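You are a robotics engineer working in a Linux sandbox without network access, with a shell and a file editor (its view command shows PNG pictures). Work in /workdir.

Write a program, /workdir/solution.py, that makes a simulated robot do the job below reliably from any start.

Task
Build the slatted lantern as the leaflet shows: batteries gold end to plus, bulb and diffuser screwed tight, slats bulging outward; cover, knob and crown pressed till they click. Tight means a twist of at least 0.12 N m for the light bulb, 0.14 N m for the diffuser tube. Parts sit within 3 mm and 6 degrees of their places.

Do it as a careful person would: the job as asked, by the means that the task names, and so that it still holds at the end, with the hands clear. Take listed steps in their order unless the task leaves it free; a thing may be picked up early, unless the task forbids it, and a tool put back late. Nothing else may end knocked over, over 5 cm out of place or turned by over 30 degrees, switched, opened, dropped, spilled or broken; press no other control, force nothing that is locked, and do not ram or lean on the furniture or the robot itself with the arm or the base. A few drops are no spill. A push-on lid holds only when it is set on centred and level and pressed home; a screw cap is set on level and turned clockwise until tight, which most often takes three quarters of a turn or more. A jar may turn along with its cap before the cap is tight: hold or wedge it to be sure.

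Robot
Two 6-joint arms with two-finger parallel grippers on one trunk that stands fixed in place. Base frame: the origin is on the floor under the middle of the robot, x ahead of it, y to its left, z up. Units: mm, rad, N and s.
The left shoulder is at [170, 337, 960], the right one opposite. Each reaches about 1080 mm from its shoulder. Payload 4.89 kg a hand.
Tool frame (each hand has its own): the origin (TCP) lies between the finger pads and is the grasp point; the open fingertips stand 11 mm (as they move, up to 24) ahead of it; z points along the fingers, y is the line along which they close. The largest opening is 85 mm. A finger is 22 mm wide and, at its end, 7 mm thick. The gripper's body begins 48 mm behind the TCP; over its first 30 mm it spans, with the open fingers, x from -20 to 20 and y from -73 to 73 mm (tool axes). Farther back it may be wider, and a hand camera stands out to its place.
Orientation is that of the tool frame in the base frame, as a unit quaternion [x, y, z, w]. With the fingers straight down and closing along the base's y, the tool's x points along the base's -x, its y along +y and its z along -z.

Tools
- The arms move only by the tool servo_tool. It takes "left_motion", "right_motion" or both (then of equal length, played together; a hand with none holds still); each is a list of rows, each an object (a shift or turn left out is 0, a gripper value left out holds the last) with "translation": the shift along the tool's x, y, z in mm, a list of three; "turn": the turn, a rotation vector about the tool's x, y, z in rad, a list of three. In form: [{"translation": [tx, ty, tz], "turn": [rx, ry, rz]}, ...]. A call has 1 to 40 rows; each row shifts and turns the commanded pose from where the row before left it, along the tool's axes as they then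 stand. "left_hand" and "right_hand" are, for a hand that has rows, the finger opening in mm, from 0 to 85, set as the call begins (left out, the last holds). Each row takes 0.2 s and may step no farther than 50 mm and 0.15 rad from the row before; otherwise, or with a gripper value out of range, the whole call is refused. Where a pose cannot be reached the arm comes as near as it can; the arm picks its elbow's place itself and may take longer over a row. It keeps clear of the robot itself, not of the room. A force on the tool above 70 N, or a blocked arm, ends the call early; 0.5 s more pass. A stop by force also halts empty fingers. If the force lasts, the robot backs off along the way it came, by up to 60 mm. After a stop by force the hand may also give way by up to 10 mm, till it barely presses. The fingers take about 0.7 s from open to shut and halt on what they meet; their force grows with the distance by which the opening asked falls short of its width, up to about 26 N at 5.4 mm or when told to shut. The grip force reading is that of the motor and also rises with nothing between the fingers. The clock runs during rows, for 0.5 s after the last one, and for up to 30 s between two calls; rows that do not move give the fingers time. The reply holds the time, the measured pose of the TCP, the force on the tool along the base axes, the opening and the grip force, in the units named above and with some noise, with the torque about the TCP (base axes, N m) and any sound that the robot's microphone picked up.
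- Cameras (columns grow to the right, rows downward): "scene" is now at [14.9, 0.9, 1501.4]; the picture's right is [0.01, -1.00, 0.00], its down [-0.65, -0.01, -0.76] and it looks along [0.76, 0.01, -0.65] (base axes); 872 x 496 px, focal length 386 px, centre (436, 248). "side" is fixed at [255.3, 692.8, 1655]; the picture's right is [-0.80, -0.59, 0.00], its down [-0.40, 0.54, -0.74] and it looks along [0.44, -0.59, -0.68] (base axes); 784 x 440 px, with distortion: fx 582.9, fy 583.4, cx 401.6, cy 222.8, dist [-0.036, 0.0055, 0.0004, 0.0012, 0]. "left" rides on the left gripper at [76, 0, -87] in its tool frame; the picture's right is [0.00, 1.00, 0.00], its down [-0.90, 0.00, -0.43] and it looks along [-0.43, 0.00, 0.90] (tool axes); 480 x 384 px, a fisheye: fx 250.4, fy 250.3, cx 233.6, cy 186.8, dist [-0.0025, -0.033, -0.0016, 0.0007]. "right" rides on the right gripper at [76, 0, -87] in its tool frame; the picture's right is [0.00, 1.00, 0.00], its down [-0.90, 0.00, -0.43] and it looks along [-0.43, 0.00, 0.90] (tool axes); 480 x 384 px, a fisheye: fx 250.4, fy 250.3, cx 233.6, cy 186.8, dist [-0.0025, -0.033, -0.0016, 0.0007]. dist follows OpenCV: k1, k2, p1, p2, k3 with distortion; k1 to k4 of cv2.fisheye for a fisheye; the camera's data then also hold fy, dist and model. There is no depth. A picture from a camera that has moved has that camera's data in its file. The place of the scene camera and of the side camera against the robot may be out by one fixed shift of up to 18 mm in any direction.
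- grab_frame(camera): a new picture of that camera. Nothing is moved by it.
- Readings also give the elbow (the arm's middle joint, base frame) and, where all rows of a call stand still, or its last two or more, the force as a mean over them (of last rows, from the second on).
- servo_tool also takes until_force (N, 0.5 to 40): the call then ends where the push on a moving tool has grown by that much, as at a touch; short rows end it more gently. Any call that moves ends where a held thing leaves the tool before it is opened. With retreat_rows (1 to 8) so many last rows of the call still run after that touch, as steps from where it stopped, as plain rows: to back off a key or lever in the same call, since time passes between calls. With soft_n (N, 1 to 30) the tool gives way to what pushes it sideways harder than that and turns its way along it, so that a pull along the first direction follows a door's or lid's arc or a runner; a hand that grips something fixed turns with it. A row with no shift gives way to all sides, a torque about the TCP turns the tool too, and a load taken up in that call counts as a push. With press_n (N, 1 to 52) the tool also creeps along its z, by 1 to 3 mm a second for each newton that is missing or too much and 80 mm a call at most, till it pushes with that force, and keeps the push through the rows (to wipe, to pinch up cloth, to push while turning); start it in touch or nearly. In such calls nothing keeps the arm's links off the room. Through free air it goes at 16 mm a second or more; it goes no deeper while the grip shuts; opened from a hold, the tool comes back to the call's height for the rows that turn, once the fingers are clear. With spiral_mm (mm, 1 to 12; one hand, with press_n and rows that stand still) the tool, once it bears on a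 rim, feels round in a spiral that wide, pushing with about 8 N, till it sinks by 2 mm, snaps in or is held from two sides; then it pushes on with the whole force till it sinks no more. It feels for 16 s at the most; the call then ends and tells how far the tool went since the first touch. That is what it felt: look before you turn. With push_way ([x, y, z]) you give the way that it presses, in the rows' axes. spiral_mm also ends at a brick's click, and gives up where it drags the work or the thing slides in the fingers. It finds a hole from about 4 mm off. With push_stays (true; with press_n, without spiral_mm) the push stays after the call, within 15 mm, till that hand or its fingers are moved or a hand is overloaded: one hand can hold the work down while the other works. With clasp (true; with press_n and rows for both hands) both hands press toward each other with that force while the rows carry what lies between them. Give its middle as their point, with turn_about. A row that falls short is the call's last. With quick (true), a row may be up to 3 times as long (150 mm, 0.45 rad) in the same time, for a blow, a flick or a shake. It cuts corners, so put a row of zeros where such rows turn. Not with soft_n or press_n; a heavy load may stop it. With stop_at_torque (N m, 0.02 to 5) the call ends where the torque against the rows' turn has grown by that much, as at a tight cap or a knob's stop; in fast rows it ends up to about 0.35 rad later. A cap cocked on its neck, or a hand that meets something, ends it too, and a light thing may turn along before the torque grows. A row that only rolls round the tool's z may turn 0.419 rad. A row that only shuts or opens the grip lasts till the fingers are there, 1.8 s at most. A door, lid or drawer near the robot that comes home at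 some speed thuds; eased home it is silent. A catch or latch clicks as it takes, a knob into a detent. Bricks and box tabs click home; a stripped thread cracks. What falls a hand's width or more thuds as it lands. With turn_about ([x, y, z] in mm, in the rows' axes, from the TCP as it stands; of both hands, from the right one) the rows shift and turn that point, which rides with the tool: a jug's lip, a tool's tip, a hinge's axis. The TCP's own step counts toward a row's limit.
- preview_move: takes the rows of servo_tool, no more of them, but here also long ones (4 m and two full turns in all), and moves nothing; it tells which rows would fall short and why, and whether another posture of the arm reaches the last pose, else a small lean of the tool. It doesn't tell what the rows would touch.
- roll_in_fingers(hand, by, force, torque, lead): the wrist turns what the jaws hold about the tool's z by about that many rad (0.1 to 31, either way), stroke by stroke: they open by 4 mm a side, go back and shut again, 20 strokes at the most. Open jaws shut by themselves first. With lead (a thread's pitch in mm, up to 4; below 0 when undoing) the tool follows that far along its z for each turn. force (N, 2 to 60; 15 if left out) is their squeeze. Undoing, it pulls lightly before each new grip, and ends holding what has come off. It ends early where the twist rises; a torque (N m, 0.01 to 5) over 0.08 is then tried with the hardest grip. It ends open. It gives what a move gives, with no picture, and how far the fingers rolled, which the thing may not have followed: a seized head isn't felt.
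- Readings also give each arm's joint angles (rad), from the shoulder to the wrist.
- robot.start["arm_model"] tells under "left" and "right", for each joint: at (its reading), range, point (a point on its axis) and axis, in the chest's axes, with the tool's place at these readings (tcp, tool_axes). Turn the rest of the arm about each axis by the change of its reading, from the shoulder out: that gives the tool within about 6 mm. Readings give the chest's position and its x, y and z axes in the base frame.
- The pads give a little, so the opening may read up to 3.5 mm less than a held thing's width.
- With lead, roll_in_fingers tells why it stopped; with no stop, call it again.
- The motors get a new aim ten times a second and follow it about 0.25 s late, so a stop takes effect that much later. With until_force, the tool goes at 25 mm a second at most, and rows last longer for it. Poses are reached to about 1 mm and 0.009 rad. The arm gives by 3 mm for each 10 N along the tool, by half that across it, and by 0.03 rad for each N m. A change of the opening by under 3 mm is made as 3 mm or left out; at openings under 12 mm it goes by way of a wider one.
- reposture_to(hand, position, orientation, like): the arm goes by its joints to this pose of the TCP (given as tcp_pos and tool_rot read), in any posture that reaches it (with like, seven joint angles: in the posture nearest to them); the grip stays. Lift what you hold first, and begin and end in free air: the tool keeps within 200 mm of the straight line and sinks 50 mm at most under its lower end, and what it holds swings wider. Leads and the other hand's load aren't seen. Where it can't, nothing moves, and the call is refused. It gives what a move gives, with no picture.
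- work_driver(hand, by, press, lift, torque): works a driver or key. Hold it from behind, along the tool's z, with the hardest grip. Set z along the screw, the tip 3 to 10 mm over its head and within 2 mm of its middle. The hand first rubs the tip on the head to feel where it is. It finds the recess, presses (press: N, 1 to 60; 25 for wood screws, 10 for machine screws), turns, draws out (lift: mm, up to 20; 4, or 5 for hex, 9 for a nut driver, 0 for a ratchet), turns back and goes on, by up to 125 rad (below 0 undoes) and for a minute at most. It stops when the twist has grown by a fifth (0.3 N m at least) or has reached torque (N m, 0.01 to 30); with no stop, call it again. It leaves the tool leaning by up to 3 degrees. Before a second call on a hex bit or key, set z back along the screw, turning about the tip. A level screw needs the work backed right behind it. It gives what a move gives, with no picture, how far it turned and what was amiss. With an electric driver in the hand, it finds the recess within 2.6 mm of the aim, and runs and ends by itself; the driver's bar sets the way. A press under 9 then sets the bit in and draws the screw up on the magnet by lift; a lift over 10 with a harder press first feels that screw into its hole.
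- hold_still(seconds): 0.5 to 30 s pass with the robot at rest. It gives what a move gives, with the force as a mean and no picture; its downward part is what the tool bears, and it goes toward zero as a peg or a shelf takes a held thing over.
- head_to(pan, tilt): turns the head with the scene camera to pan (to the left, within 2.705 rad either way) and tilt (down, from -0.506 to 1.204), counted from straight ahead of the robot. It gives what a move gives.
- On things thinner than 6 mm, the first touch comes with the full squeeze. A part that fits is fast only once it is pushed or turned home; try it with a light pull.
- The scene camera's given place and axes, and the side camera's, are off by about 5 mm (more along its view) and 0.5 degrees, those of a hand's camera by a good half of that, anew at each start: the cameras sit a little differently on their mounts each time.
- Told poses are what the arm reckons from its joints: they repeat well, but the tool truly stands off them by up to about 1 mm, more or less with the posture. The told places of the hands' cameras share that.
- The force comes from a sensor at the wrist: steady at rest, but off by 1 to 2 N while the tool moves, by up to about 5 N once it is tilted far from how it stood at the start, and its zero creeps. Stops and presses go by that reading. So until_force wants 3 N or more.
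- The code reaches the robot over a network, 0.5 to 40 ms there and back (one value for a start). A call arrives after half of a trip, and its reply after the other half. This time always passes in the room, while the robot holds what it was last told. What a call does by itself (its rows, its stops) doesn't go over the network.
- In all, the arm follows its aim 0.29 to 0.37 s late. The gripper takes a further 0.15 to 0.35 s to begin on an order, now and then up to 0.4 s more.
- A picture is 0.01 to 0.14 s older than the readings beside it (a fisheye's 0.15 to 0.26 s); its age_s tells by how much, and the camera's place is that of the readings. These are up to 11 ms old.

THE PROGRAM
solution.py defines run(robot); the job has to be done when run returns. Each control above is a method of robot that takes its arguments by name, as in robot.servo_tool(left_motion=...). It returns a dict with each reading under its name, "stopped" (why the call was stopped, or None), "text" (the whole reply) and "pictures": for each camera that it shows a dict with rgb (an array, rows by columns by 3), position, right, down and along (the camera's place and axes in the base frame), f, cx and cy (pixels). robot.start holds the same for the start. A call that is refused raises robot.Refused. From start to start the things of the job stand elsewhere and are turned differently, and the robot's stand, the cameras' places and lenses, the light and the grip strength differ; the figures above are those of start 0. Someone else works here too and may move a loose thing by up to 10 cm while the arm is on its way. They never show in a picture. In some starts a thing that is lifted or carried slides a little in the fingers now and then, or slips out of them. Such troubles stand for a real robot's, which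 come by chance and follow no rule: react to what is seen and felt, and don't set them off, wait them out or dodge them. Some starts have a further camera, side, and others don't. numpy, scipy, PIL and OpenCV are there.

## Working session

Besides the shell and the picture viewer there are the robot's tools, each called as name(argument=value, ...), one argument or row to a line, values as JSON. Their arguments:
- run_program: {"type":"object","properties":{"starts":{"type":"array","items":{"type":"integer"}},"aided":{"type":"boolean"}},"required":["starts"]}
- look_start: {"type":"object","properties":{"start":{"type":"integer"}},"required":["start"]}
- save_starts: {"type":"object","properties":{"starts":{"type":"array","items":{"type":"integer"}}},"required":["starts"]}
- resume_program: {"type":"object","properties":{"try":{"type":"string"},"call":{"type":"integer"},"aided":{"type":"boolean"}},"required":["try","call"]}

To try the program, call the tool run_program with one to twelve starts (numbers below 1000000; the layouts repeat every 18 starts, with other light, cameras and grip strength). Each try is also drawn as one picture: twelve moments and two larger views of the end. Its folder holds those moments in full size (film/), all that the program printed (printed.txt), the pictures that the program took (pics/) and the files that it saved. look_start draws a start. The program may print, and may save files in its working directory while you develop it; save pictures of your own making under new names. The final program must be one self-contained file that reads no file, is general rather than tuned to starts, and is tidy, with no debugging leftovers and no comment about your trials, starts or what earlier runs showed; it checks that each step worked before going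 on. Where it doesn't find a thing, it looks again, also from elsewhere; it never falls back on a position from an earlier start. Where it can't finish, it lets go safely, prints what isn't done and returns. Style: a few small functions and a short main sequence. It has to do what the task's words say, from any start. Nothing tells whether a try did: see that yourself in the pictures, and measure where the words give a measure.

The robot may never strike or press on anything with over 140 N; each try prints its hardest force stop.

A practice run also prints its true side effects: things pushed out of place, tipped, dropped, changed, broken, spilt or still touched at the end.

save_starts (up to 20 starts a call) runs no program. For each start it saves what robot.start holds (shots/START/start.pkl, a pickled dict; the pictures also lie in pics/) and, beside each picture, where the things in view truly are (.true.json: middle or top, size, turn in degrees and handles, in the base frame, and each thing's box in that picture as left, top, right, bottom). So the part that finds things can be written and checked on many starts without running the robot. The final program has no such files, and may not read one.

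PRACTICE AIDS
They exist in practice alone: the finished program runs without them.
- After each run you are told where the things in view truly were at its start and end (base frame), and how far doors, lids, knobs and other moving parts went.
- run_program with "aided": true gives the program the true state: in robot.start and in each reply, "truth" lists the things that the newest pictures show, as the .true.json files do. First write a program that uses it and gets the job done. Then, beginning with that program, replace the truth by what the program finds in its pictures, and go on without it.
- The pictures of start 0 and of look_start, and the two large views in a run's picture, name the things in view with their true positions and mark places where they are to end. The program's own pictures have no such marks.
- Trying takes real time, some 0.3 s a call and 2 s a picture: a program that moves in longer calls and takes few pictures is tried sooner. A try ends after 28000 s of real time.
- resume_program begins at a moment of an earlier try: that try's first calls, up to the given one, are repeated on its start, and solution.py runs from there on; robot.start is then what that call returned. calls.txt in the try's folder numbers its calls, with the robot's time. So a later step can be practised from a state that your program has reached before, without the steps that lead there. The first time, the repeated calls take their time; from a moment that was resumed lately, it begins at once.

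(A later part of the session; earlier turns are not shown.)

```bash
cd /workdir && ls && cat mk.sh && wc -l src/*.py && cat src/a_arm.py
```

```text
D1.pkl
D2.pkl
D2L.pkl
D3.pkl
D3L.pkl
S.pkl
__pycache__
cam.py
exp0.py
exp1.py
fit0.py
lay.py
lib0.py
mk.sh
off.py
pics
run.py
runs
shots
solution.py
src
start0
t1.py
t2.py
t3.py
t4.py
t5.py
t6.py
t7.py
truthdump.py
v
#!/bin/sh
cd /workdir; cat src/a_arm.py src/b_see.py src/c_job.py > solution.py
[ "$1" = final ] || cat src/dev.py >> solution.py
python3 -m py_compile solution.py
  185 src/a_arm.py
  241 src/b_see.py
  493 src/c_job.py
   54 src/dev.py
  973 total
"""Builds the slatted lantern: the right hand fits the parts from the tray, the left hand the slats.

Lengths are in mm, angles in rad. The hand frame has the base's axes when the fingers point down and close
along y. A place is (x, y, z, yaw, tilt about x, tilt about y); that of a part is the middle of its underside.
"""
from collections import namedtuple

import cv2
import numpy as np
from scipy.optimize import least_squares
from scipy.spatial.transform import Rotation as Rot

PI = np.pi
UP = np.array([0., 0., 1.])
TCP = np.zeros(3)
FINGERTIPS = -24.3 * UP
DOWN = Rot.from_quat([0, 1, 0, 0])
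CAMERA, CAMERA_AXES = np.array([-76., 0., 87.]), DOWN * Rot.from_euler('YZ', [-.4445, PI / 2])
TABLE, TRAY, CEILING = 740, 4, 965


class Trouble(Exception):
    """A step did not work."""


# ---------------------------------------------------------------- geometry

def vec(*parts):
    return np.hstack(parts).astype(float)


def norm(v):
    return np.linalg.norm(v, axis=-1)


def heading(angle):
    return vec(np.cos(angle), np.sin(angle), 0)


def nearest(angle, to, period=2 * PI):
    """The angle, give or take whole periods, that lies nearest to another."""
    return angle + period * np.round((to - angle) / period)


def at(point, yaw=0, tilt=(0, 0)):
    return vec(point, yaw, tilt)


def above(place, z):
    return vec(place[:2], z, place[3:])


def attitude(place):
    return Rot.from_rotvec(vec(place[4:], 0)) * Rot.from_rotvec(place[3] * UP)


def placed(points, place):
    return attitude(place).apply(points) + place[:3]


def as_place(point, R, yaw=0):
    """The place of a point and a rotation, its yaw counted near the one given."""
    up = R.apply(UP)
    tilt = np.cross(UP, up) / np.sinc(np.arccos(min(up[2], 1)) / PI)
    return at(point, nearest((Rot.from_rotvec(-tilt) * R).as_rotvec()[2], yaw), tilt[:2])


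def joined(outer, inner):
    """Where something is that has the inner place in the frame of the outer."""
    return as_place(placed(inner[:3], outer), attitude(outer) * attitude(inner), outer[3] + inner[3])


def inverse(place):
    back = attitude(place).inv()
    return as_place(-back.apply(place[:3]), back, -place[3])


# ---------------------------------------------------------------- the arms

class Arm:
    """One arm. It takes a tip, which is a point of the hand frame, to places."""

    def __init__(self, robot, name):
        self.robot, self.name, self.side = robot, name, 1 if name == 'left' else -1
        self.root = vec(robot.start['arm_model'][name]['point'][0]) + robot.start['chest position']
        self.mount, self.held, self.clicks = np.zeros(6), None, 0
        self.read(robot.start)
        self.aim = self.place

    def read(self, reply):
        value = {key[len(self.name) + 1:]: reply[key] for key in reply if key.startswith(self.name + '_')}
        wound = self.side * (value['joint angles'][6] - value['joint angles'][0])
        self.place = as_place(value['tcp_pos'], Rot.from_quat(value['tool_rot']) * DOWN.inv(), wound)
        self.force, self.twist, self.opening = vec(value['wrist_force']), value['ft_torque'][2], value['opening']
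        self.stopped = reply.get('stopped') or ''
        self.clicks += any(sound in str(reply.get('heard')) for sound in ('snap', 'click'))

    def azimuth(self, point):
        x, y = point[:2] - self.root[:2]
        return np.arctan2(y, x) + self.side * np.arcsin(134 / np.hypot(x, y))

    def wound(self, place):
        """The place with its yaw counted within the last joint's range."""
        return at(place[:3], nearest(place[3], self.azimuth(place)), place[4:])

    def spare(self, place, tip=TCP):
        """How much of the reach is left with the tip at a place."""
        wrist, fingers = placed(242 * UP - tip, place), attitude(place).apply(-UP)
        across = heading(self.azimuth(wrist) + PI / 2)
        link = np.cross(fingers, across)
        return 817 - norm(np.cross(wrist - 100 * link / norm(link) - self.root, across))

    def leaning(self, place, tip=TCP, way=None, margin=6):
        """The place, with the fingers leant outward, or along a given way, as far as it takes to reach it."""
        axis = heading((self.azimuth(place) if way is None else way) - PI / 2)[:2]
        for lean in np.arange(0, .7, .01):
            leant = at(place[:3], place[3], place[4:] + lean * axis)
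            if self.spare(leant, tip) > margin:
                return leant
        raise Trouble(f'the {self.name} arm cannot reach {place[:3].round()}')

    def servo(self, rows, opening=None, **options):
        """Plays rows, given as places in the frame of the hand as it then stands."""
        motion = [dict(translation=DOWN.apply(row[:3]).tolist(), turn=DOWN.apply(attitude(row).as_rotvec()).tolist())
                  for row in rows]
        if opening is not None:
            options[self.name + '_hand'] = opening
        reply = self.robot.servo_tool(**{self.name + '_motion': motion}, **options)
        self.read(reply)
        for row in rows:
            self.aim = joined(self.aim, row)
        if self.stopped or 'press_n' in options or 'out of reach' in reply['text']:
            self.aim = self.place
        if self.held is not None and 'left the tool' in self.stopped:
            raise Trouble(f'the {self.held[0]} slipped out of the fingers')

    def rows(self, place, tip, step):
        """Rows that take the tip along a straight line."""
        start = joined(self.aim, at(tip))
        count = int(max(norm((place - start)[:3]) / step, norm((place - start)[3:]) / .14)) + 1
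        while True:
            path = [self.aim] + [joined(self.leaning(p, tip), at(-tip)) for p in np.linspace(start, place, count + 1)[1:]]
            rows = [joined(inverse(a), b) for a, b in zip(path, path[1:])]
            if all(norm(row[:3]) < 48 and norm(row[3:]) < .145 for row in rows):
                return rows
            count += 1 + count // 5

    def move(self, place, tip=TCP, opening=None, step=45, rest=0):
        rows = self.rows(place, tip, step) + [at(TCP)] * rest
        for i in range(0, len(rows), 40):
            self.servo(rows[i:i + 40], opening)
            if self.stopped:
                raise Trouble(f'the {self.name} hand was stopped: {self.stopped}')

    def shift(self, by, opening=None, step=45, rest=0, **options):
        """Shifts the hand without turning it; the options are those of servo_tool."""
        count = min(int(norm(by) / step) + 1, 40 - rest)
        self.servo([at(attitude(self.aim).inv().apply(by / count))] * count + [at(TCP)] * rest, opening, **options)

    def settle(self, place, tip=TCP, opening=None):
        """Moves in free air, then corrects by the readings until the tip is at the place."""
        self.move(place, tip, opening, rest=2)
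        if norm((self.place - self.aim)[3:]) > .008:
            self.aim = self.place
            self.move(place, tip, rest=2)
        for _ in range(4):
            miss = place[:3] - placed(tip, self.place)
            if norm(miss * [1, 1, .4]) < .3:
                break
            self.shift(miss, rest=2)
        self.aim = self.aim + at(placed(tip, self.place) - placed(tip, self.aim))

    def rise(self, z=CEILING):
        if self.aim[2] < z - 1:
            self.move(above(self.aim, z))

    def grip(self, opening):
        self.servo([at(TCP)], opening)

    def look(self):
        return View(self.robot.grab_frame(camera=self.name)['pictures'][self.name], self.mount, self.opening)

    def park(self):
        self.rise()
        self.move(at((450, self.side * 450, 1050)))
```

```bash
cd /workdir && cat src/b_see.py
```

```text
# ---------------------------------------------------------------- the parts
# A shape is a list of convex bodies, each given by its corners. Posts (x, radius, top) enclose a part.

def circle(radius, *heights, middle=(0, 0)):
    return np.array([radius * heading(a) + vec(middle, z) for z in heights for a in np.arange(48) * PI / 24])


def block(length, width, *heights, middle=(0, 0)):
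    return np.array([vec(middle, z) + (i * length / 2, j * width / 2, 0) for z in heights for i in (-1, 1) for j in (-1, 1)])


def ball(radius, height):
    return np.vstack([circle(radius * np.cos(a), height + radius * np.sin(a)) for a in np.linspace(-1.5, 1.5, 25)])


def blade():
    """A slat: its straight edge is at +x, its bulge at -x."""
    widths = {0: 20, **{z: 31 - .0035 * (z - 66) ** 2 for z in np.linspace(33, 143, 21)}}
    return np.array([(x, y, z) for z, width in widths.items() for x in (5.2, 5.2 - width) for y in (-2.5, 2.5)])


def hand_bodies(opening):
    """The gripper's body, the fingers and their links."""
    bodies, back = [block(42, 90, 50, 68)], opening ** 2 / 600
    for side in (-1, 1):
        bodies.append(block(23, 9, 20, back - 25, middle=(0, side * (opening / 2 + 4))))
        bodies.append(np.vstack([block(26, 24, 11 + back, middle=(0, side * (opening / 2 + 14))),
                                 block(36, 54, 55, 65, middle=(0, side * 45))]))
    return bodies


# plan: the outline that is searched for; skin: points that show the tint; hold: the TCP's height in the grip;
# rim, seat: the height over the base's underside at which the part meets its mount, and at which it is home.
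Part = namedtuple('Part', 'shape plan skin tint posts hold width rim seat')
PARTS = dict(
    battery=Part([circle(6.8, -24, 24)[:, [2, 0, 1]] + 7 * UP], block(48, 14, 7), block(12, 4, 12), (-.27, .17),
                 [(-16, 10, 14), (0, 10, 14), (16, 10, 14)], 29, 13.9, 33, 21.5),
    knob=Part([circle(11, 17)], circle(11.5, 17), circle(6, 17), (.115, .44), [(0, 12.5, 17)], 30, 24.9, 32, 20.5),
    cover=Part([block(64.3, 45.6, 20), block(64.3, 45.6, 0, 20)], block(65, 46, 20), circle(15, 20), (0, -.02),
               [(-12, 27, 20), (12, 27, 20)], 31, 45.6, 32, 20),
    ring=Part([circle(23.75, 12), circle(14.9, 12)], circle(23.75, 12), circle(19, 12), (0, -.02),
              [(0, 24, 12)], 25.5, 46.8, 66, 48),
    bulb=Part([ball(17.4, 50.7)], circle(18, 51), circle(8, 58), (0, 0), [(0, 17.5, 68)], 59, 34.4, 62.5, 48),
    tube=Part([circle(28.1, 129), circle(25.1, 129), circle(28.1, 0, 129)], circle(27, 129), circle(26.5, 129),
              (.025, .04), [(0, 28, 129)], 114, 56.2, 60, 36),
    crown=Part([circle(68.6, 13), circle(14.8, 22, 36)], circle(68.6, 13), circle(50, 13), (.135, .165),
               [(0, 69, 13), (0, 15, 36)], 42, 29.6, 162, 157),
    slat=Part([block(10.4, 5, 143), blade()], None, np.array([(-4, 0, z) for z in range(100, 136, 5)]), (.125, .14),
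              [(-10, 16, 143)], 129, 4.8, 36, 20))

# The base's frame lies under the lantern's axis, with x away from the battery end.
SLOT_ANGLES = np.arange(10) * PI / 5
SLOTS = [placed(block(20.7, 5.6, 36, middle=(56.9, 0)), at(TCP, a)) for a in SLOT_ANGLES]
PLATE = np.vstack([circle(22, 20, middle=(x, y)) for x in (-118, 62) for y in (-60, 60)])
SOCKET = circle(7.1, 66)
BASE_POSTS = [(0, 24, 66), (0, 100, 36), (-85, 85, 40)]
HOLDER, SHAFT, BAYS = (-109, 28), (-109, -50.3), [(-100.1, 28), (-117.8, 28)]


# ---------------------------------------------------------------- the pictures

class View:
    """A picture of a hand camera, with the error of its mount taken out."""

    def __init__(self, picture, mount, opening):
        self.picture, self.rgb = picture, picture['rgb'].astype(np.float32)
        self.told = Rot.from_matrix(np.transpose([picture[k] for k in ('right', 'down', 'along')]))
        self.remount(mount)
        rows, columns = np.indices(self.rgb.shape[:2])
        self.clear = (np.hypot(columns - picture['cx'], rows - picture['cy']) < .95 * picture['f']).astype(np.uint8)
        self.clear[:3] = self.clear[-3:] = self.clear[:, :3] = self.clear[:, -3:] = 0
        for body in hand_bodies(opening):
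            self.hide((self.told * CAMERA_AXES.inv()).apply(body - CAMERA) + picture['position'])

    def of_hand(self):
        """The same view in the hand frame."""
        view = View.__new__(View)
        view.__dict__.update(self.__dict__, told=CAMERA_AXES, picture=dict(self.picture, position=CAMERA))
        view.remount(self.mount)
        return view

    def remount(self, mount):
        self.mount, self.eye = mount, self.picture['position'] + self.told.apply(mount[:3])
        self.axes = (self.told * Rot.from_rotvec(mount[3:])).as_matrix()

    def project(self, points):
        x, y, z = np.moveaxis((points - self.eye) @ self.axes, -1, 0)
        lens, r = self.picture, np.hypot(x, y) + 1e-9
        angle = np.minimum(np.arctan2(r, z), 1.3)
        scale = angle * np.polyval([*lens['dist'][::-1], 1], angle ** 2) / r
        return np.stack([lens['cx'] + lens['f'] * x * scale, lens['cy'] + lens['fy'] * y * scale], -1)

    def hide(self, body):
        """Marks what a convex body covers as not to be used."""
        points, _ = self.outline(body, at(TCP))
        corners = np.round(self.project(points)).astype(np.int32)
        cv2.fillPoly(self.clear, [corners], 0)
        cv2.polylines(self.clear, [corners], True, 0, 5)

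    def sample(self, image, pixels):
        u, v = np.moveaxis(pixels.reshape(len(pixels), -1, 2).astype(np.float32), -1, 0)
        return cv2.remap(image, u, v, cv2.INTER_LINEAR).reshape(pixels.shape[:-1] + image.shape[2:])

    def outline(self, body, place):
        """Points of a convex body that lie on its outline, a few pixels apart, and the outline's way there."""
        seen = (placed(body, place) - self.eye) @ self.axes
        flat = seen[:, :2] / np.maximum(seen[:, 2:], 5)
        ring = cv2.convexHull(flat.astype(np.float32), returnPoints=False).ravel()
        ring = np.append(ring, ring[0])
        run = vec(0, np.cumsum(norm(np.diff(flat[ring], axis=0)) + 1e-9))
        count = int(np.clip(run[-1] * self.picture['f'] / 2.5, 12, 120))
        steps = (np.arange(count) + .5) / count * run[-1]
        k = np.searchsorted(run, steps) - 1
        way = body[ring[k + 1]] - body[ring[k]]
        return body[ring[k]] + way * ((steps - run[k]) / np.diff(run)[k])[:, None], way / norm(way)[:, None]

    def edges(self, shape, place, width):
        """For the shape's outline points in clear view: the points, the nearest edges, their normals and strengths."""
        points, ways = map(np.vstack, zip(*[self.outline(body, place) for body in shape]))
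        pixels = self.project(placed(points, place))
        along = self.project(placed(points + .3 * ways, place)) - pixels
        along /= norm(along)[:, None] + 1e-9
        normals = along[:, ::-1] * [1, -1]
        steps = np.arange(-width - 1, width + 1.01, .25)
        line = pixels[:, None] + steps[:, None] * normals[:, None]
        colours = sum(self.sample(self.rgb, line + k * along[:, None]) for k in (-.8, 0, .8)) / 3
        slope, steps = norm(colours[:, 4:] - colours[:, :-4]) / 3 ** .5, steps[2:-2]
        peak = (slope[:, 2:-2] >= slope[:, :-4]) & (slope[:, 2:-2] >= slope[:, 4:])
        best = (peak * slope[:, 2:-2] * np.exp(-(steps[2:-2] / width) ** 2)).argmax(1) + 2
        a, b, c = (slope[np.arange(len(best)), best + k] for k in (-2, 0, 2))
        offset = steps[best] + np.clip(.25 * (a - c) / (a - 2 * b + c - 1e-6), -.5, .5)
        strength = b * (b >= np.maximum(a, c))
        clear = self.sample(self.clear, pixels) > 0
        return points[clear], (pixels + offset[:, None] * normals)[clear], normals[clear], strength[clear]


def misses(view, place, edges):
    points, pixels, normals, strength = edges
    return ((view.project(placed(points, place)) - pixels) * normals).sum(1) * np.minimum(strength / 12, 1)


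def agreement(views, shape, place):
    """The share of the shape's outline that the views bear out."""
    hits = []
    for view in views:
        points, pixels, normals, strength = view.edges(shape, place, 2)
        hits += list((norm(view.project(placed(points, place)) - pixels) < 1) & (strength > 4))
    return sum(hits) / (len(hits) + 8)


def fit(views, shape, place, free=(0, 1, 3), widths=(5, 3, 1.5, 1.5), mount=None):
    """Moves the shape until its outline lies on the views' edges; a mount that is given is fitted too, in place."""
    start, free = vec(place, np.zeros(6) if mount is None else mount), list(free)
    scales = vec(10, 10, 3, .2, .03, .03, 3, 3, 5, .006, .006, .006)
    free += [] if mount is None else range(6, 12)
    state = start.copy()

    def residuals(values):
        state[free] = start[free] + values * scales[free]
        for view in views if mount is not None else ():
            view.remount(state[6:])
        return vec(*[misses(view, state[:6], e) for view, e in zip(views, edges)], .3 * values)

    values = np.zeros(len(free))
    for width in widths:
        edges = [view.edges(shape, state[:6], width) for view in views]
        values = least_squares(residuals, values, loss='cauchy', f_scale=width / 4, ftol=1e-4).x
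        residuals(values)
    if mount is not None:
        mount[:] = state[6:]
    return state[:6]


def grid(box, z, step):
    x, y = np.meshgrid(np.arange(box[0], box[1], step), np.arange(box[2], box[3], step), indexing='ij')
    return np.stack([x, y, np.full(x.shape, z)], -1)


def edge_field(view, points):
    """How strong the edges are on a level grid and which way they run, as a complex number with the angle doubled."""
    pixels = view.project(points)
    image = cv2.GaussianBlur(view.sample(view.rgb, pixels), (0, 0), .7)
    slope = np.gradient(image, axis=0) + 1j * np.gradient(image, axis=1)
    field = (slope ** 2).mean(2)
    clear = view.sample(view.clear, pixels) > 0
    return field / (abs(field) + 9) * clear, clear


def peaks(score, count, radius):
    score, found = score.copy(), []
    for _ in range(count):
        i, j = np.unravel_index(score.argmax(), score.shape)
        found.append((i, j))
        score[max(i - radius, 0):i + radius + 1, max(j - radius, 0):j + radius + 1] = -9
    return found


def search(views, outlines, box, z, yaws=(0,), count=4, step=1.5):
    """The places in the box at which level outlines, all of one height, match the views best."""
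    points = grid(box, z + outlines[0][0, 2], step)
    fields, clears = zip(*[edge_field(view, points) for view in views])
    field = sum(fields) / (sum(clears) + .5)
    field = cv2.GaussianBlur(np.dstack([field.real, field.imag]).astype(np.float32), (0, 0), .8)
    half = int(max(norm(o[:, :2]).max() for o in outlines) / step) + 2
    field = cv2.copyMakeBorder(field, half, half, half, half, cv2.BORDER_CONSTANT)
    scores = []
    for yaw in yaws:
        pattern = np.zeros((2 * half + 1, 2 * half + 1), complex)
        for outline in outlines:
            ring = cv2.convexHull(placed(outline, at(TCP, yaw))[:, :2].astype(np.float32))[:, 0] @ [1, 1j] / step
            for a, b in zip(ring, np.roll(ring, 1)):
                line = np.linspace(a, b, int(abs(b - a)) + 1, endpoint=False) + half * (1 + 1j) + .5 + .5j
                pattern[line.real.astype(int), line.imag.astype(int)] = -((b - a) / abs(b - a)) ** 2
        pattern = (np.dstack([pattern.real, pattern.imag]) / np.count_nonzero(pattern)).astype(np.float32)
        scores.append(cv2.matchTemplate(field, pattern, cv2.TM_CCORR))
    best, which = np.max(scores, 0), np.argmax(scores, 0)
    return [(best[ij], at(vec(points[ij][:2], z), yaws[which[ij]])) for ij in peaks(best, count, int(15 / step))]


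def tints(view, points):
    """How red, how yellow and how light the view is at the points, against its usual colour."""
    colour = view.sample(view.rgb, view.project(points)) + 8
    r, g, b = np.moveaxis(colour / (np.median(view.rgb[view.clear > 0], 0) + 8), -1, 0)
    return np.stack([(r - g) / (r + g), (g - b) / (g + b), (r + g + b) / 3], -1)


def search_slats(views, box, z, count):
    """The places in the box at which all views show wood all over an upright slat's face."""
    points, scores = grid(box, z, 2), []
    face = np.array([(x, 0, h) for h in (25, 50, 75, 100) for x in (2, -8, -18)] + [(0, 0, h) for h in range(110, 143, 6)])
    beside = np.array([(10, 0, 120), (10, 0, 60), (-16, 0, 138), (-31, 0, 62), (0, 0, 152)])
    for yaw in (0, PI):
        spots = points[:, :, None] + placed(np.vstack([face, beside]), at(TCP, yaw))
        wood = [np.clip(tints(v, spots)[..., 0] * 15, 0, 1) for v in views]
        clear = [v.sample(v.clear, v.project(spots)) > 0 for v in views]
        wood = np.min(np.where(clear, wood, 1), 0) * (sum(clear) >= min(2, len(views)))
        scores.append(wood[..., :len(face)].mean(-1) - .5 * wood[..., len(face):].mean(-1))
    best, which = np.max(scores, 0), np.argmax(scores, 0)
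    return [(best[ij], at(points[ij], which[ij] * PI)) for ij in peaks(best, count, 12)]
```

```bash
cd /workdir && cat src/c_job.py
```

```text
# ---------------------------------------------------------------- finding things

class Job:
    """What is known of the table: the base, the parts on it (in its frame) and the loose parts."""

    def __init__(self, robot):
        self.right, self.left = Arm(robot, 'right'), Arm(robot, 'left')
        self.base = self.home = None
        self.fitted, self.loose = [], []

    def missing(self, name):
        return dict(battery=2, slat=10).get(name, 1) - sum(n == name for n, _ in self.fitted)

    def posts(self, loose_only=False):
        """What stands in the way, as rows of x, y, top and radius."""
        things = [(PARTS[name.split()[-1]].posts, place) for name, place in self.loose]
        if not loose_only:
            things += [(PARTS[name].posts, joined(self.base, spot)) for name, spot in self.fitted]
            things.append((BASE_POSTS, self.base))
        return np.array([vec(placed((x, 0, top), place), r) for posts, place in things for x, r, top in posts]).reshape(-1, 4)


def overview(arm, eyes):
    """Pictures of the table from on high."""
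    arm.rise()
    views = []
    for x, y in eyes:
        arm.move(at((x, y, 1170), 0, (0, -.25)), CAMERA, opening=None if arm.held else 85, rest=3)
        views.append(arm.look())
    return views


def base_in(views, z):
    """Searches pictures for the base; gives its place, or None."""
    found = []
    for outlines, yaws in ((SLOTS, np.arange(9) * PI / 45), ([PLATE], np.arange(180) * PI / 90)):
        for _, place in search(views, outlines, (520, 1060, -260, 260), z, yaws, 2):
            for turn in SLOT_ANGLES if outlines is SLOTS else (0, PI):
                start = joined(place, at((-56 * (turn > 0 and outlines is not SLOTS), 0, 0), turn))
                fitted = fit(views, SLOTS + [PLATE], start, widths=(4, 2))
                found.append((agreement(views, SLOTS, fitted) + agreement(views, [PLATE], fitted), fitted))
        score, place = max(found, key=lambda f: f[0])
        if score > 1:
            return at(place[:3], nearest(place[3], 0))


def find_base(job, arm):
    for x in (570, 680, 500):
        place = base_in(overview(arm, [(x, arm.side * 130), (x + 40, arm.side * 20)]), TABLE if job.base is None else job.base[2])
        if place is not None:
            job.base = place
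            return
    raise Trouble('the base is not to be seen')


def calibrate(job, arm):
    """Measures the base from several sides, and with it how the camera truly sits on the hand."""
    find_base(job, arm)
    views = []
    for back, z, yaw, tilt in ((40, 250, 0, (0, 0)), (10, 200, -1.4, (0, 0)), (60, 195, 0, (0, -.5)),
                               (10, 200, 1.4, (0, 0)), (10, 270, 1.4, (.3, 0))):
        arm.move(at(job.base[:3] + (-back, 0, z), yaw, tilt), rest=4)
        views.append(arm.look())
    mount, place = arm.mount.copy(), fit(views, SLOTS, job.base, widths=(8, 5))
    place = fit(views, SLOTS + [SOCKET], place, (0, 1, 2, 3), (6, 4, 2, 1.5, 1.5), mount)
    if min(agreement([view], SLOTS, place) for view in views) < .6:
        raise Trouble('the pictures of the base do not agree')
    arm.mount, job.base = mount, place


def measure_base(job, arm, view):
    """Brings the base's place up to date from one picture."""
    for name, spot in job.fitted:
        view.hide(placed(np.vstack(PARTS[name].shape + [circle(6, 0)]), joined(job.base, spot)))
    if arm.held:
        view.hide(placed(np.vstack(PARTS[arm.held[0]].shape + [circle(6, 0)]), joined(arm.place, arm.held[1])))
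    shape = SLOTS + [SOCKET, PLATE]
    place = fit([view], shape, job.base, widths=(6, 3, 1.5, 1.5))
    if agreement([view], shape, place) < .55:
        find_base(job, arm)
        raise Trouble('the base had moved')
    job.base = place


def tint_of(views, points):
    return np.median([tints(view, points) for view in views], (0, 1))


def candidates(job, views, name, box):
    """Places at which the views show a part, the likeliest first, each with how well they show it."""
    part, z, found = PARTS[name], job.base[2] + TRAY, []
    if name == 'slat':
        hits = search_slats(views, box, z, 16)
    else:
        hits = search(views, [part.plan], box, z, np.arange(30) * PI / 30 if len(part.plan) == 4 else [0], 14)
    for score, place in hits:
        x, y, _ = placed(place[:3], inverse(job.base))
        if -150 < x < 94 and abs(y) < 92 or norm(tint_of(views, placed(part.skin, place))[:2] - part.tint) > .13:
            continue
        place = fit(views, part.shape, place, (0, 1, 3) if name == 'slat' else (0, 1, 2, 3), (3, 2, 1.5))
        found.append((score * agreement(views, part.shape, place), place))
    return sorted(found, key=lambda f: -f[0])


def survey(job, arm, shift=0):
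    """Finds the loose parts on this arm's side of the table."""
    x, y = placed((-28, 0, 0), job.home)[:2]
    views = overview(arm, [(x - 190 + shift, y + arm.side * aside) for aside in (70, 240, 400)])
    box = (x - 260, x + 220, *sorted((y - arm.side * 200, y + arm.side * 520)))
    if arm is job.left:
        box = (x - 260, x + 220, job.base[1] + 95, y + 520)
    job.loose = [thing for thing in job.loose if ('slat' in thing[0]) != (arm is job.left)]
    for name in ['slat'] if arm is job.left else [n for n in PARTS if n != 'slat']:
        for score, place in candidates(job, views, name, box)[:job.missing(name)] if job.missing(name) else ():
            if score < .2:
                break
            if abs(place[2] - job.base[2] - TRAY) < 2.5:
                place[2] = job.base[2] + TRAY
            shade = 'pale ' if tint_of(views, placed(PARTS[name].skin, place))[1] > .14 else 'dark '
            job.loose.append((shade + name if name == 'slat' else name, place))


def fetch(job, arm, name, order):
    """Takes a part off the list of loose ones and gives its place; looks for it if need be."""
    for shift in (None, 0, 90, -70):
        if shift is not None:
            survey(job, arm, shift)
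        things = [thing for thing in job.loose if thing[0] == name]
        if things:
            chosen = min(things, key=lambda thing: order(thing[1]))
            job.loose = [thing for thing in job.loose if thing is not chosen]
            return chosen[1]
    raise Trouble(f'the {name} is not to be seen')


# ---------------------------------------------------------------- handling things

def hand_points(opening):
    return np.vstack(hand_bodies(opening)[1:] + [circle(55, 78)[::4], circle(25, 62, middle=CAMERA[:2])[::6]])


def room(points, posts):
    """How far the points stay from the posts, up to 25 mm."""
    aside = norm(points[:, None, :2] - posts[:, :2]) - posts[:, 3]
    return np.min(np.maximum(aside, points[:, None, 2] - posts[:, 2]), initial=25)


def roomiest(job, arm, point, yaws, opening):
    """Of the yaws, the one that keeps the hand farthest from the loose parts, else the first."""
    places = [arm.wound(at(point, yaw)) for yaw in yaws]
    places = [place for place in places if abs(place[3] - arm.azimuth(point)) < 2.95] or places
    return max(places, key=lambda place: room(placed(hand_points(opening), place), job.posts(True)))[3]


def measure_part(view, name, place):
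    part = PARTS[name]
    free = dict(battery=(0, 1, 3), cover=(0, 1, 3), slat=(0, 1, 3, 4)).get(name, (0, 1))
    place = fit([view], part.shape, place, free, (6, 3, 1.5, 1.5))
    if agreement([view], part.shape, place) < .4:
        raise Trouble(f'the {name} is not where it was seen')
    return place


def gold_forward(view, place):
    """A battery's place, with its x axis toward the gold end."""
    back, front = (tint_of([view], placed(block(6, 4, 12, middle=(x, 0)), place))[0] for x in (-18, 18))
    return place + at(TCP, PI * (back > front))


def pick(job, arm, label, offsets, order=lambda place: place[0]):
    """Grips a loose part, with the hand turned against it by one of the offsets, and lifts it off."""
    name, place = label.split()[-1], fetch(job, arm, label, order)
    part, opening = PARTS[name], PARTS[name].width + (16 if name == 'slat' else 12)
    top = max(post[2] for post in part.posts)

    def grasp(yaw, lift=0):
        point = placed(part.hold * UP, place)
        return arm.leaning(at(point, yaw), way=nearest(yaw, arm.azimuth(point), PI), margin=16) + at(lift * UP)

    arm.rise()
    arm.move(above(grasp(nearest(place[3] + offsets[0], 0, PI)), max(CEILING, place[2] + top + 70)), opening=opening, rest=3)
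    view = arm.look()
    place = measure_part(view, name, place)
    if name == 'battery':
        place = gold_forward(view, place)
    elif name not in ('cover', 'slat'):
        place[3] = arm.azimuth(place) if arm.spare(place + at(part.hold * UP)) < 25 else 0
    offset = roomiest(job, arm, place[:3] + part.hold * UP, place[3] + vec(offsets), opening) - place[3]
    arm.move(above(grasp(place[3] + offset), arm.aim[2]))
    lift = top + 38 - part.hold
    arm.settle(grasp(place[3] + offset, lift))
    place = measure_part(arm.look(), name, place)
    arm.settle(grasp(place[3] + offset, lift - 8))
    arm.shift((8 - lift) * UP, step=5, rest=1, until_force=8)
    if arm.stopped:
        raise Trouble(f'the fingers met something on the way to the {name}')
    spot = joined(inverse(arm.place), place)
    arm.grip(0)
    if abs(arm.opening - part.width) > 2.5:
        raise Trouble(f'the fingers did not close on the {name}')
    arm.held = name, at((spot[0], 0, spot[2]), nearest(0, spot[3], PI), (0, spot[5])), place
    job.gripped = in_hand(arm, arm.look())
    arm.shift(24 * UP, step=8)


def in_hand(arm, view):
    name, spot, _ = arm.held
    return fit([view.of_hand()], PARTS[name].shape, spot, (0, 2, 5), (6, 3, 1.5, 1.5))


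def hand_for(arm, goal):
    """The place to take the held part's underside to, as a tip, so that the part stands as the goal says."""
    return arm.wound(joined(goal, inverse(at(TCP, arm.held[1][3], arm.held[1][4:]))))


def carry(job, arm, goal):
    """Takes the held part to over the goal, no higher than what is in the way asks for."""
    name, spot, _ = arm.held
    tip, end = spot[:3], hand_for(arm, goal)
    start = joined(arm.aim, at(tip))
    points = np.vstack([hand_points(arm.opening) - tip] + [circle(r, 0, middle=(x, 0))[::4] for x, r, _ in PARTS[name].posts])
    points = np.vstack([placed(points, above(place, 0)) for place in np.linspace(start, end, 30)])
    z = max(start[2], end[2])
    while room(points + z * UP, job.posts()) < 18:
        z += 5
    arm.move(above(start, z), tip, step=30)
    arm.move(above(end, z), tip, step=30, rest=3)


def bring(job, arm, spot, hover=10):
    """Brings the held part to just over its spot on the base, by what the camera shows of both; gives that place."""
    part = PARTS[arm.held[0]]
    carry(job, arm, joined(job.base, above(spot, part.rim + hover)))
    measure_base(job, arm, arm.look())
    arm.move(above(hand_for(arm, joined(job.base, spot)), placed(arm.held[1][:3], arm.aim)[2]), arm.held[1][:3])
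    arm.settle(hand_for(arm, joined(job.base, above(spot, part.rim + hover))), arm.held[1][:3])
    view = arm.look()
    job.now = in_hand(arm, view)
    measure_base(job, arm, view)
    return hand_for(arm, joined(job.base, above(spot, part.rim)))


def insert(job, arm, spot, enough, pitch=1.):
    """Lowers the held part onto its mount, feeling round for the way in until it sinks far enough."""
    part, tip = PARTS[arm.held[0]], arm.held[1][:3]
    place = bring(job, arm, spot)
    probes = [TCP] + [pitch * k * heading(a) for k in (1, 2, 3) for a in np.arange(6 * k) * PI / 3 / k]
    for probe in probes:
        arm.settle(place + at(probe + 3 * UP), tip)
        arm.shift((part.seat - part.rim - 4) * UP, step=1.2, until_force=4)
        sunk = place[2] - placed(tip, arm.place)[2]
        if sunk > enough:
            return sunk
        arm.shift((sunk + 3) * UP, step=4)
    raise Trouble(f'the {arm.held[0]} does not go onto its mount')


def let_go(arm, gap=7):
    width = arm.opening
    name, arm.held = arm.held[0], None
    arm.grip(max(width + gap, 15))
    arm.shift((max(post[2] for post in PARTS[name].posts) - PARTS[name].hold + 40) * UP, step=15)


def press(job, arm, point, force, depth=14):
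    """Presses with shut fingers on a point of the base's frame; gives the height at which they end."""
    place = at(placed(point, job.base), arm.aim[3])
    arm.grip(0)
    arm.settle(place + at(depth * UP), FINGERTIPS)
    arm.shift(-(depth + 2 + force * .4) * UP, step=1.5, until_force=force)
    height = placed(FINGERTIPS, arm.place)[2] - job.base[2]
    arm.shift((point[2] + depth - height) * UP, step=8)
    return height


def click_home(job, arm, name, spot, clicks):
    """Presses a part until it has clicked."""
    top = spot[:3] + max(post[2] for post in PARTS[name].posts) * UP
    for force in (16, 26, 38):
        press(job, arm, top, force)
        if arm.clicks > clicks:
            return
    raise Trouble(f'the {name} did not click')


def screw(arm, width, torque, lead):
    """Turns what stands between the fingers until it is tight."""
    for _ in range(3):
        arm.read(arm.robot.roll_in_fingers(hand=arm.name, by=16, force=20, torque=torque, lead=lead))
        arm.aim = arm.place
        if arm.stopped:
            arm.grip(0)
            slack = arm.twist
            arm.servo([at(TCP, -.03)] * 16 + [at(TCP)] * 2, stop_at_torque=torque + .04)
            twist = abs(arm.twist - slack)
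            arm.grip(width + 14)
            if twist > torque - .02:
                return
    raise Trouble('the thread does not get tight')


# ---------------------------------------------------------------- the steps

ROUND = vec(0, .3, -.3, .6, -.6, .9, -.9, 1.2, -1.2, 1.55)


def side_on(job, xy):
    """The hand's yaw, in the base's frame, for the work at the battery end."""
    point = placed(vec(xy, 50), job.base)
    yaws = sorted(job.base[3] + vec(PI / 2, -PI / 2), key=lambda yaw: -np.sin(yaw))
    return roomiest(job, job.right, point, yaws, 40) - job.base[3]


def fit_battery(job, bay):
    arm, spot = job.right, at(vec(bay, PARTS['battery'].seat), -PI / 2)
    pick(job, arm, 'battery', [side_on(job, bay) - spot[3]])
    clicks, tip = arm.clicks, arm.held[1][:3]
    arm.settle(bring(job, arm, spot) + at(5 * UP), tip)
    arm.shift(-17 * UP, step=1.5, until_force=5)
    let_go(arm, 5)
    click_home(job, arm, 'battery', spot, clicks)
    job.fitted.append(('battery', spot))


def fit_cap(job, name, xy):
    arm = job.right
    pick(job, arm, name, ROUND if name == 'knob' else (0, PI))
    spot, clicks = at(vec(xy, PARTS[name].seat), side_on(job, xy) + arm.held[1][3]), arm.clicks
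    insert(job, arm, spot, 3, .8)
    let_go(arm)
    click_home(job, arm, name, spot, clicks)
    job.fitted.append((name, spot))


def on_axis(job, arm, yaw=None):
    """The held part's spot on the lantern's axis, for a yaw of the hand."""
    name, spot, _ = arm.held
    return at(PARTS[name].seat * UP, (arm.aim[3] if yaw is None else yaw) + spot[3] - job.base[3])


def fit_ring(job):
    arm = job.right
    pick(job, arm, 'ring', ROUND)
    spot = on_axis(job, arm)
    insert(job, arm, spot, 4)
    let_go(arm)
    job.fitted.append(('ring', spot))


def fit_bulb(job):
    arm = job.right
    pick(job, arm, 'bulb', ROUND)
    spot = on_axis(job, arm, arm.azimuth(job.base) + 2.6)
    insert(job, arm, spot, 4.5, .8)
    arm.servo([at(TCP, -.2)] * 25, press_n=6)
    arm.held = None
    screw(arm, 35, .17, 2.8)
    arm.shift(50 * UP, step=15)
    job.height = press(job, arm, (spot[2] + 68) * UP, 4)
    job.fitted.append(('bulb', spot))


def fit_tube(job):
    arm, part = job.right, PARTS['tube']
    pick(job, arm, 'tube', ROUND)
    spot = on_axis(job, arm)
    insert(job, arm, spot, 8, 1.3)
    arm.held = None
    arm.grip(76)
    arm.settle(at(placed((part.seat + 5 + part.hold) * UP, job.base), arm.aim[3]))
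    screw(arm, 57, .19, 3)
    arm.shift(50 * UP, step=15)
    job.height = press(job, arm, placed((0, 26.5, spot[2] + 129), at(TCP, arm.aim[3] - job.base[3])), 4)
    job.fitted.append(('tube', spot))


def slat_spot(angle):
    return at(51.9 * heading(angle) + PARTS['slat'].seat * UP, angle + PI)


def fit_slat(job, shade, angle):
    arm, spot = job.left, slat_spot(angle)
    pick(job, arm, shade + ' slat', [0], lambda place: -arm.spare(place))
    insert(job, arm, spot, 6, 1.5)
    let_go(arm, 11)
    job.fitted.append(('slat', spot))


def fit_crown(job):
    arm = job.right
    pick(job, arm, 'crown', ROUND)
    spot, clicks = on_axis(job, arm), arm.clicks
    arm.settle(bring(job, arm, spot) + at(6 * UP), arm.held[1][:3])
    arm.shift(-13 * UP, step=1.2, until_force=5)
    let_go(arm, 12)
    click_home(job, arm, 'crown', spot, clicks)
    job.fitted.append(('crown', spot))


def within_reach(job, base, spots):
    """Whether the arms reach all these places of the TCP in the base's frame, with the fingers straight down."""
    places = [(arm, arm.wound(joined(base, spot))) for arm, spot in spots]
    return all(arm.spare(place) > 16 and (arm is job.right or abs(place[3] - arm.azimuth(place)) < 2.98) for arm, place in places)


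def draw_near(job, spots):
    """Draws the base toward the robot by its neck, as far as it takes to reach the spots."""
    arm = job.right
    if within_reach(job, job.base, spots):
        return
    goal = at(job.base[:3], nearest(0, job.base[3], PI / 5))
    while not within_reach(job, goal, spots) and placed((-28, 0, 0), goal)[0] > job.front - 50:
        goal[0] -= 4
    neck = 76 * UP
    arm.rise()
    arm.move(arm.leaning(at(job.base[:3] + neck, arm.azimuth(job.base))) + at(120 * UP), opening=46, rest=3)
    measure_base(job, arm, arm.look())
    grasp = arm.leaning(at(job.base[:3] + neck, arm.azimuth(job.base)), margin=16)
    arm.settle(grasp + at(28 * UP))
    arm.shift(-28 * UP, step=5, rest=1, until_force=8)
    arm.grip(0)
    if abs(arm.opening - 26) > 2.5:
        raise Trouble('the fingers did not close on the socket')
    arm.move(joined(goal, joined(inverse(job.base), arm.aim)), step=8, rest=2)
    arm.grip(46)
    job.base = goal
    arm.move(arm.aim + at(100 * UP), rest=3)
    measure_base(job, arm, arm.look())


def put_back(job, arm):
    """Sets what the hand holds down where it came from, and takes the hand clear."""
    arm.aim = arm.place
    if arm.held and abs(arm.opening - PARTS[arm.held[0]].width) < 3:
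        _, spot, origin = arm.held
        arm.shift(25 * UP, step=10)
        carry(job, arm, origin + at(22 * UP))
        arm.settle(hand_for(arm, origin + at(20 * UP)), spot[:3])
        arm.shift(-22 * UP, step=2, until_force=5)
    arm.held = None
    arm.grip(min(arm.opening + 8, 85))
    arm.rise()


def attempt(job, arm, step, *details):
    """Does a step; after trouble it frees the hand, looks at the table anew and tries again."""
    for tries_left in (3, 2, 1, 0):
        try:
            return step(job, *details)
        except Trouble as trouble:
            print(f'{step.__name__}: {trouble}')
            put_back(job, arm)
            if not tries_left:
                raise
            if job.home is not None:
                survey(job, arm)


def build(job):
    right, left = job.right, job.left
    right.park()
    attempt(job, left, calibrate, left)
    job.home = job.base
    survey(job, left)
    left.park()
    attempt(job, right, calibrate, right)
    survey(job, right)
    job.front = min(place[0] for _, place in job.loose)
    attempt(job, right, draw_near, [(right, at(vec(xy, 75))) for xy in BAYS + [SHAFT]])
    for bay in BAYS:
        attempt(job, right, fit_battery, bay)
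    attempt(job, right, fit_cap, 'knob', SHAFT)
    attempt(job, right, fit_cap, 'cover', HOLDER)
    attempt(job, right, draw_near, [(right, at(220 * UP))] + [(left, slat_spot(a) + at(165 * UP)) for a in SLOT_ANGLES])
    for step in (fit_ring, fit_bulb, fit_tube):
        attempt(job, right, step)
    right.park()
    for shade, angles in (('pale', SLOT_ANGLES[0::2]), ('dark', SLOT_ANGLES[1::2])):
        for angle in sorted(angles, key=lambda a: left.spare(joined(job.base, slat_spot(a)))):
            attempt(job, left, fit_slat, shade, angle)
    left.park()
    attempt(job, right, fit_crown)
    right.park()


def run(robot):
    job = Job(robot)
    try:
        build(job)
    except Trouble as trouble:
        print(f'Not done: {trouble}. Missing:', [name for name in PARTS if job.missing(name)])
```

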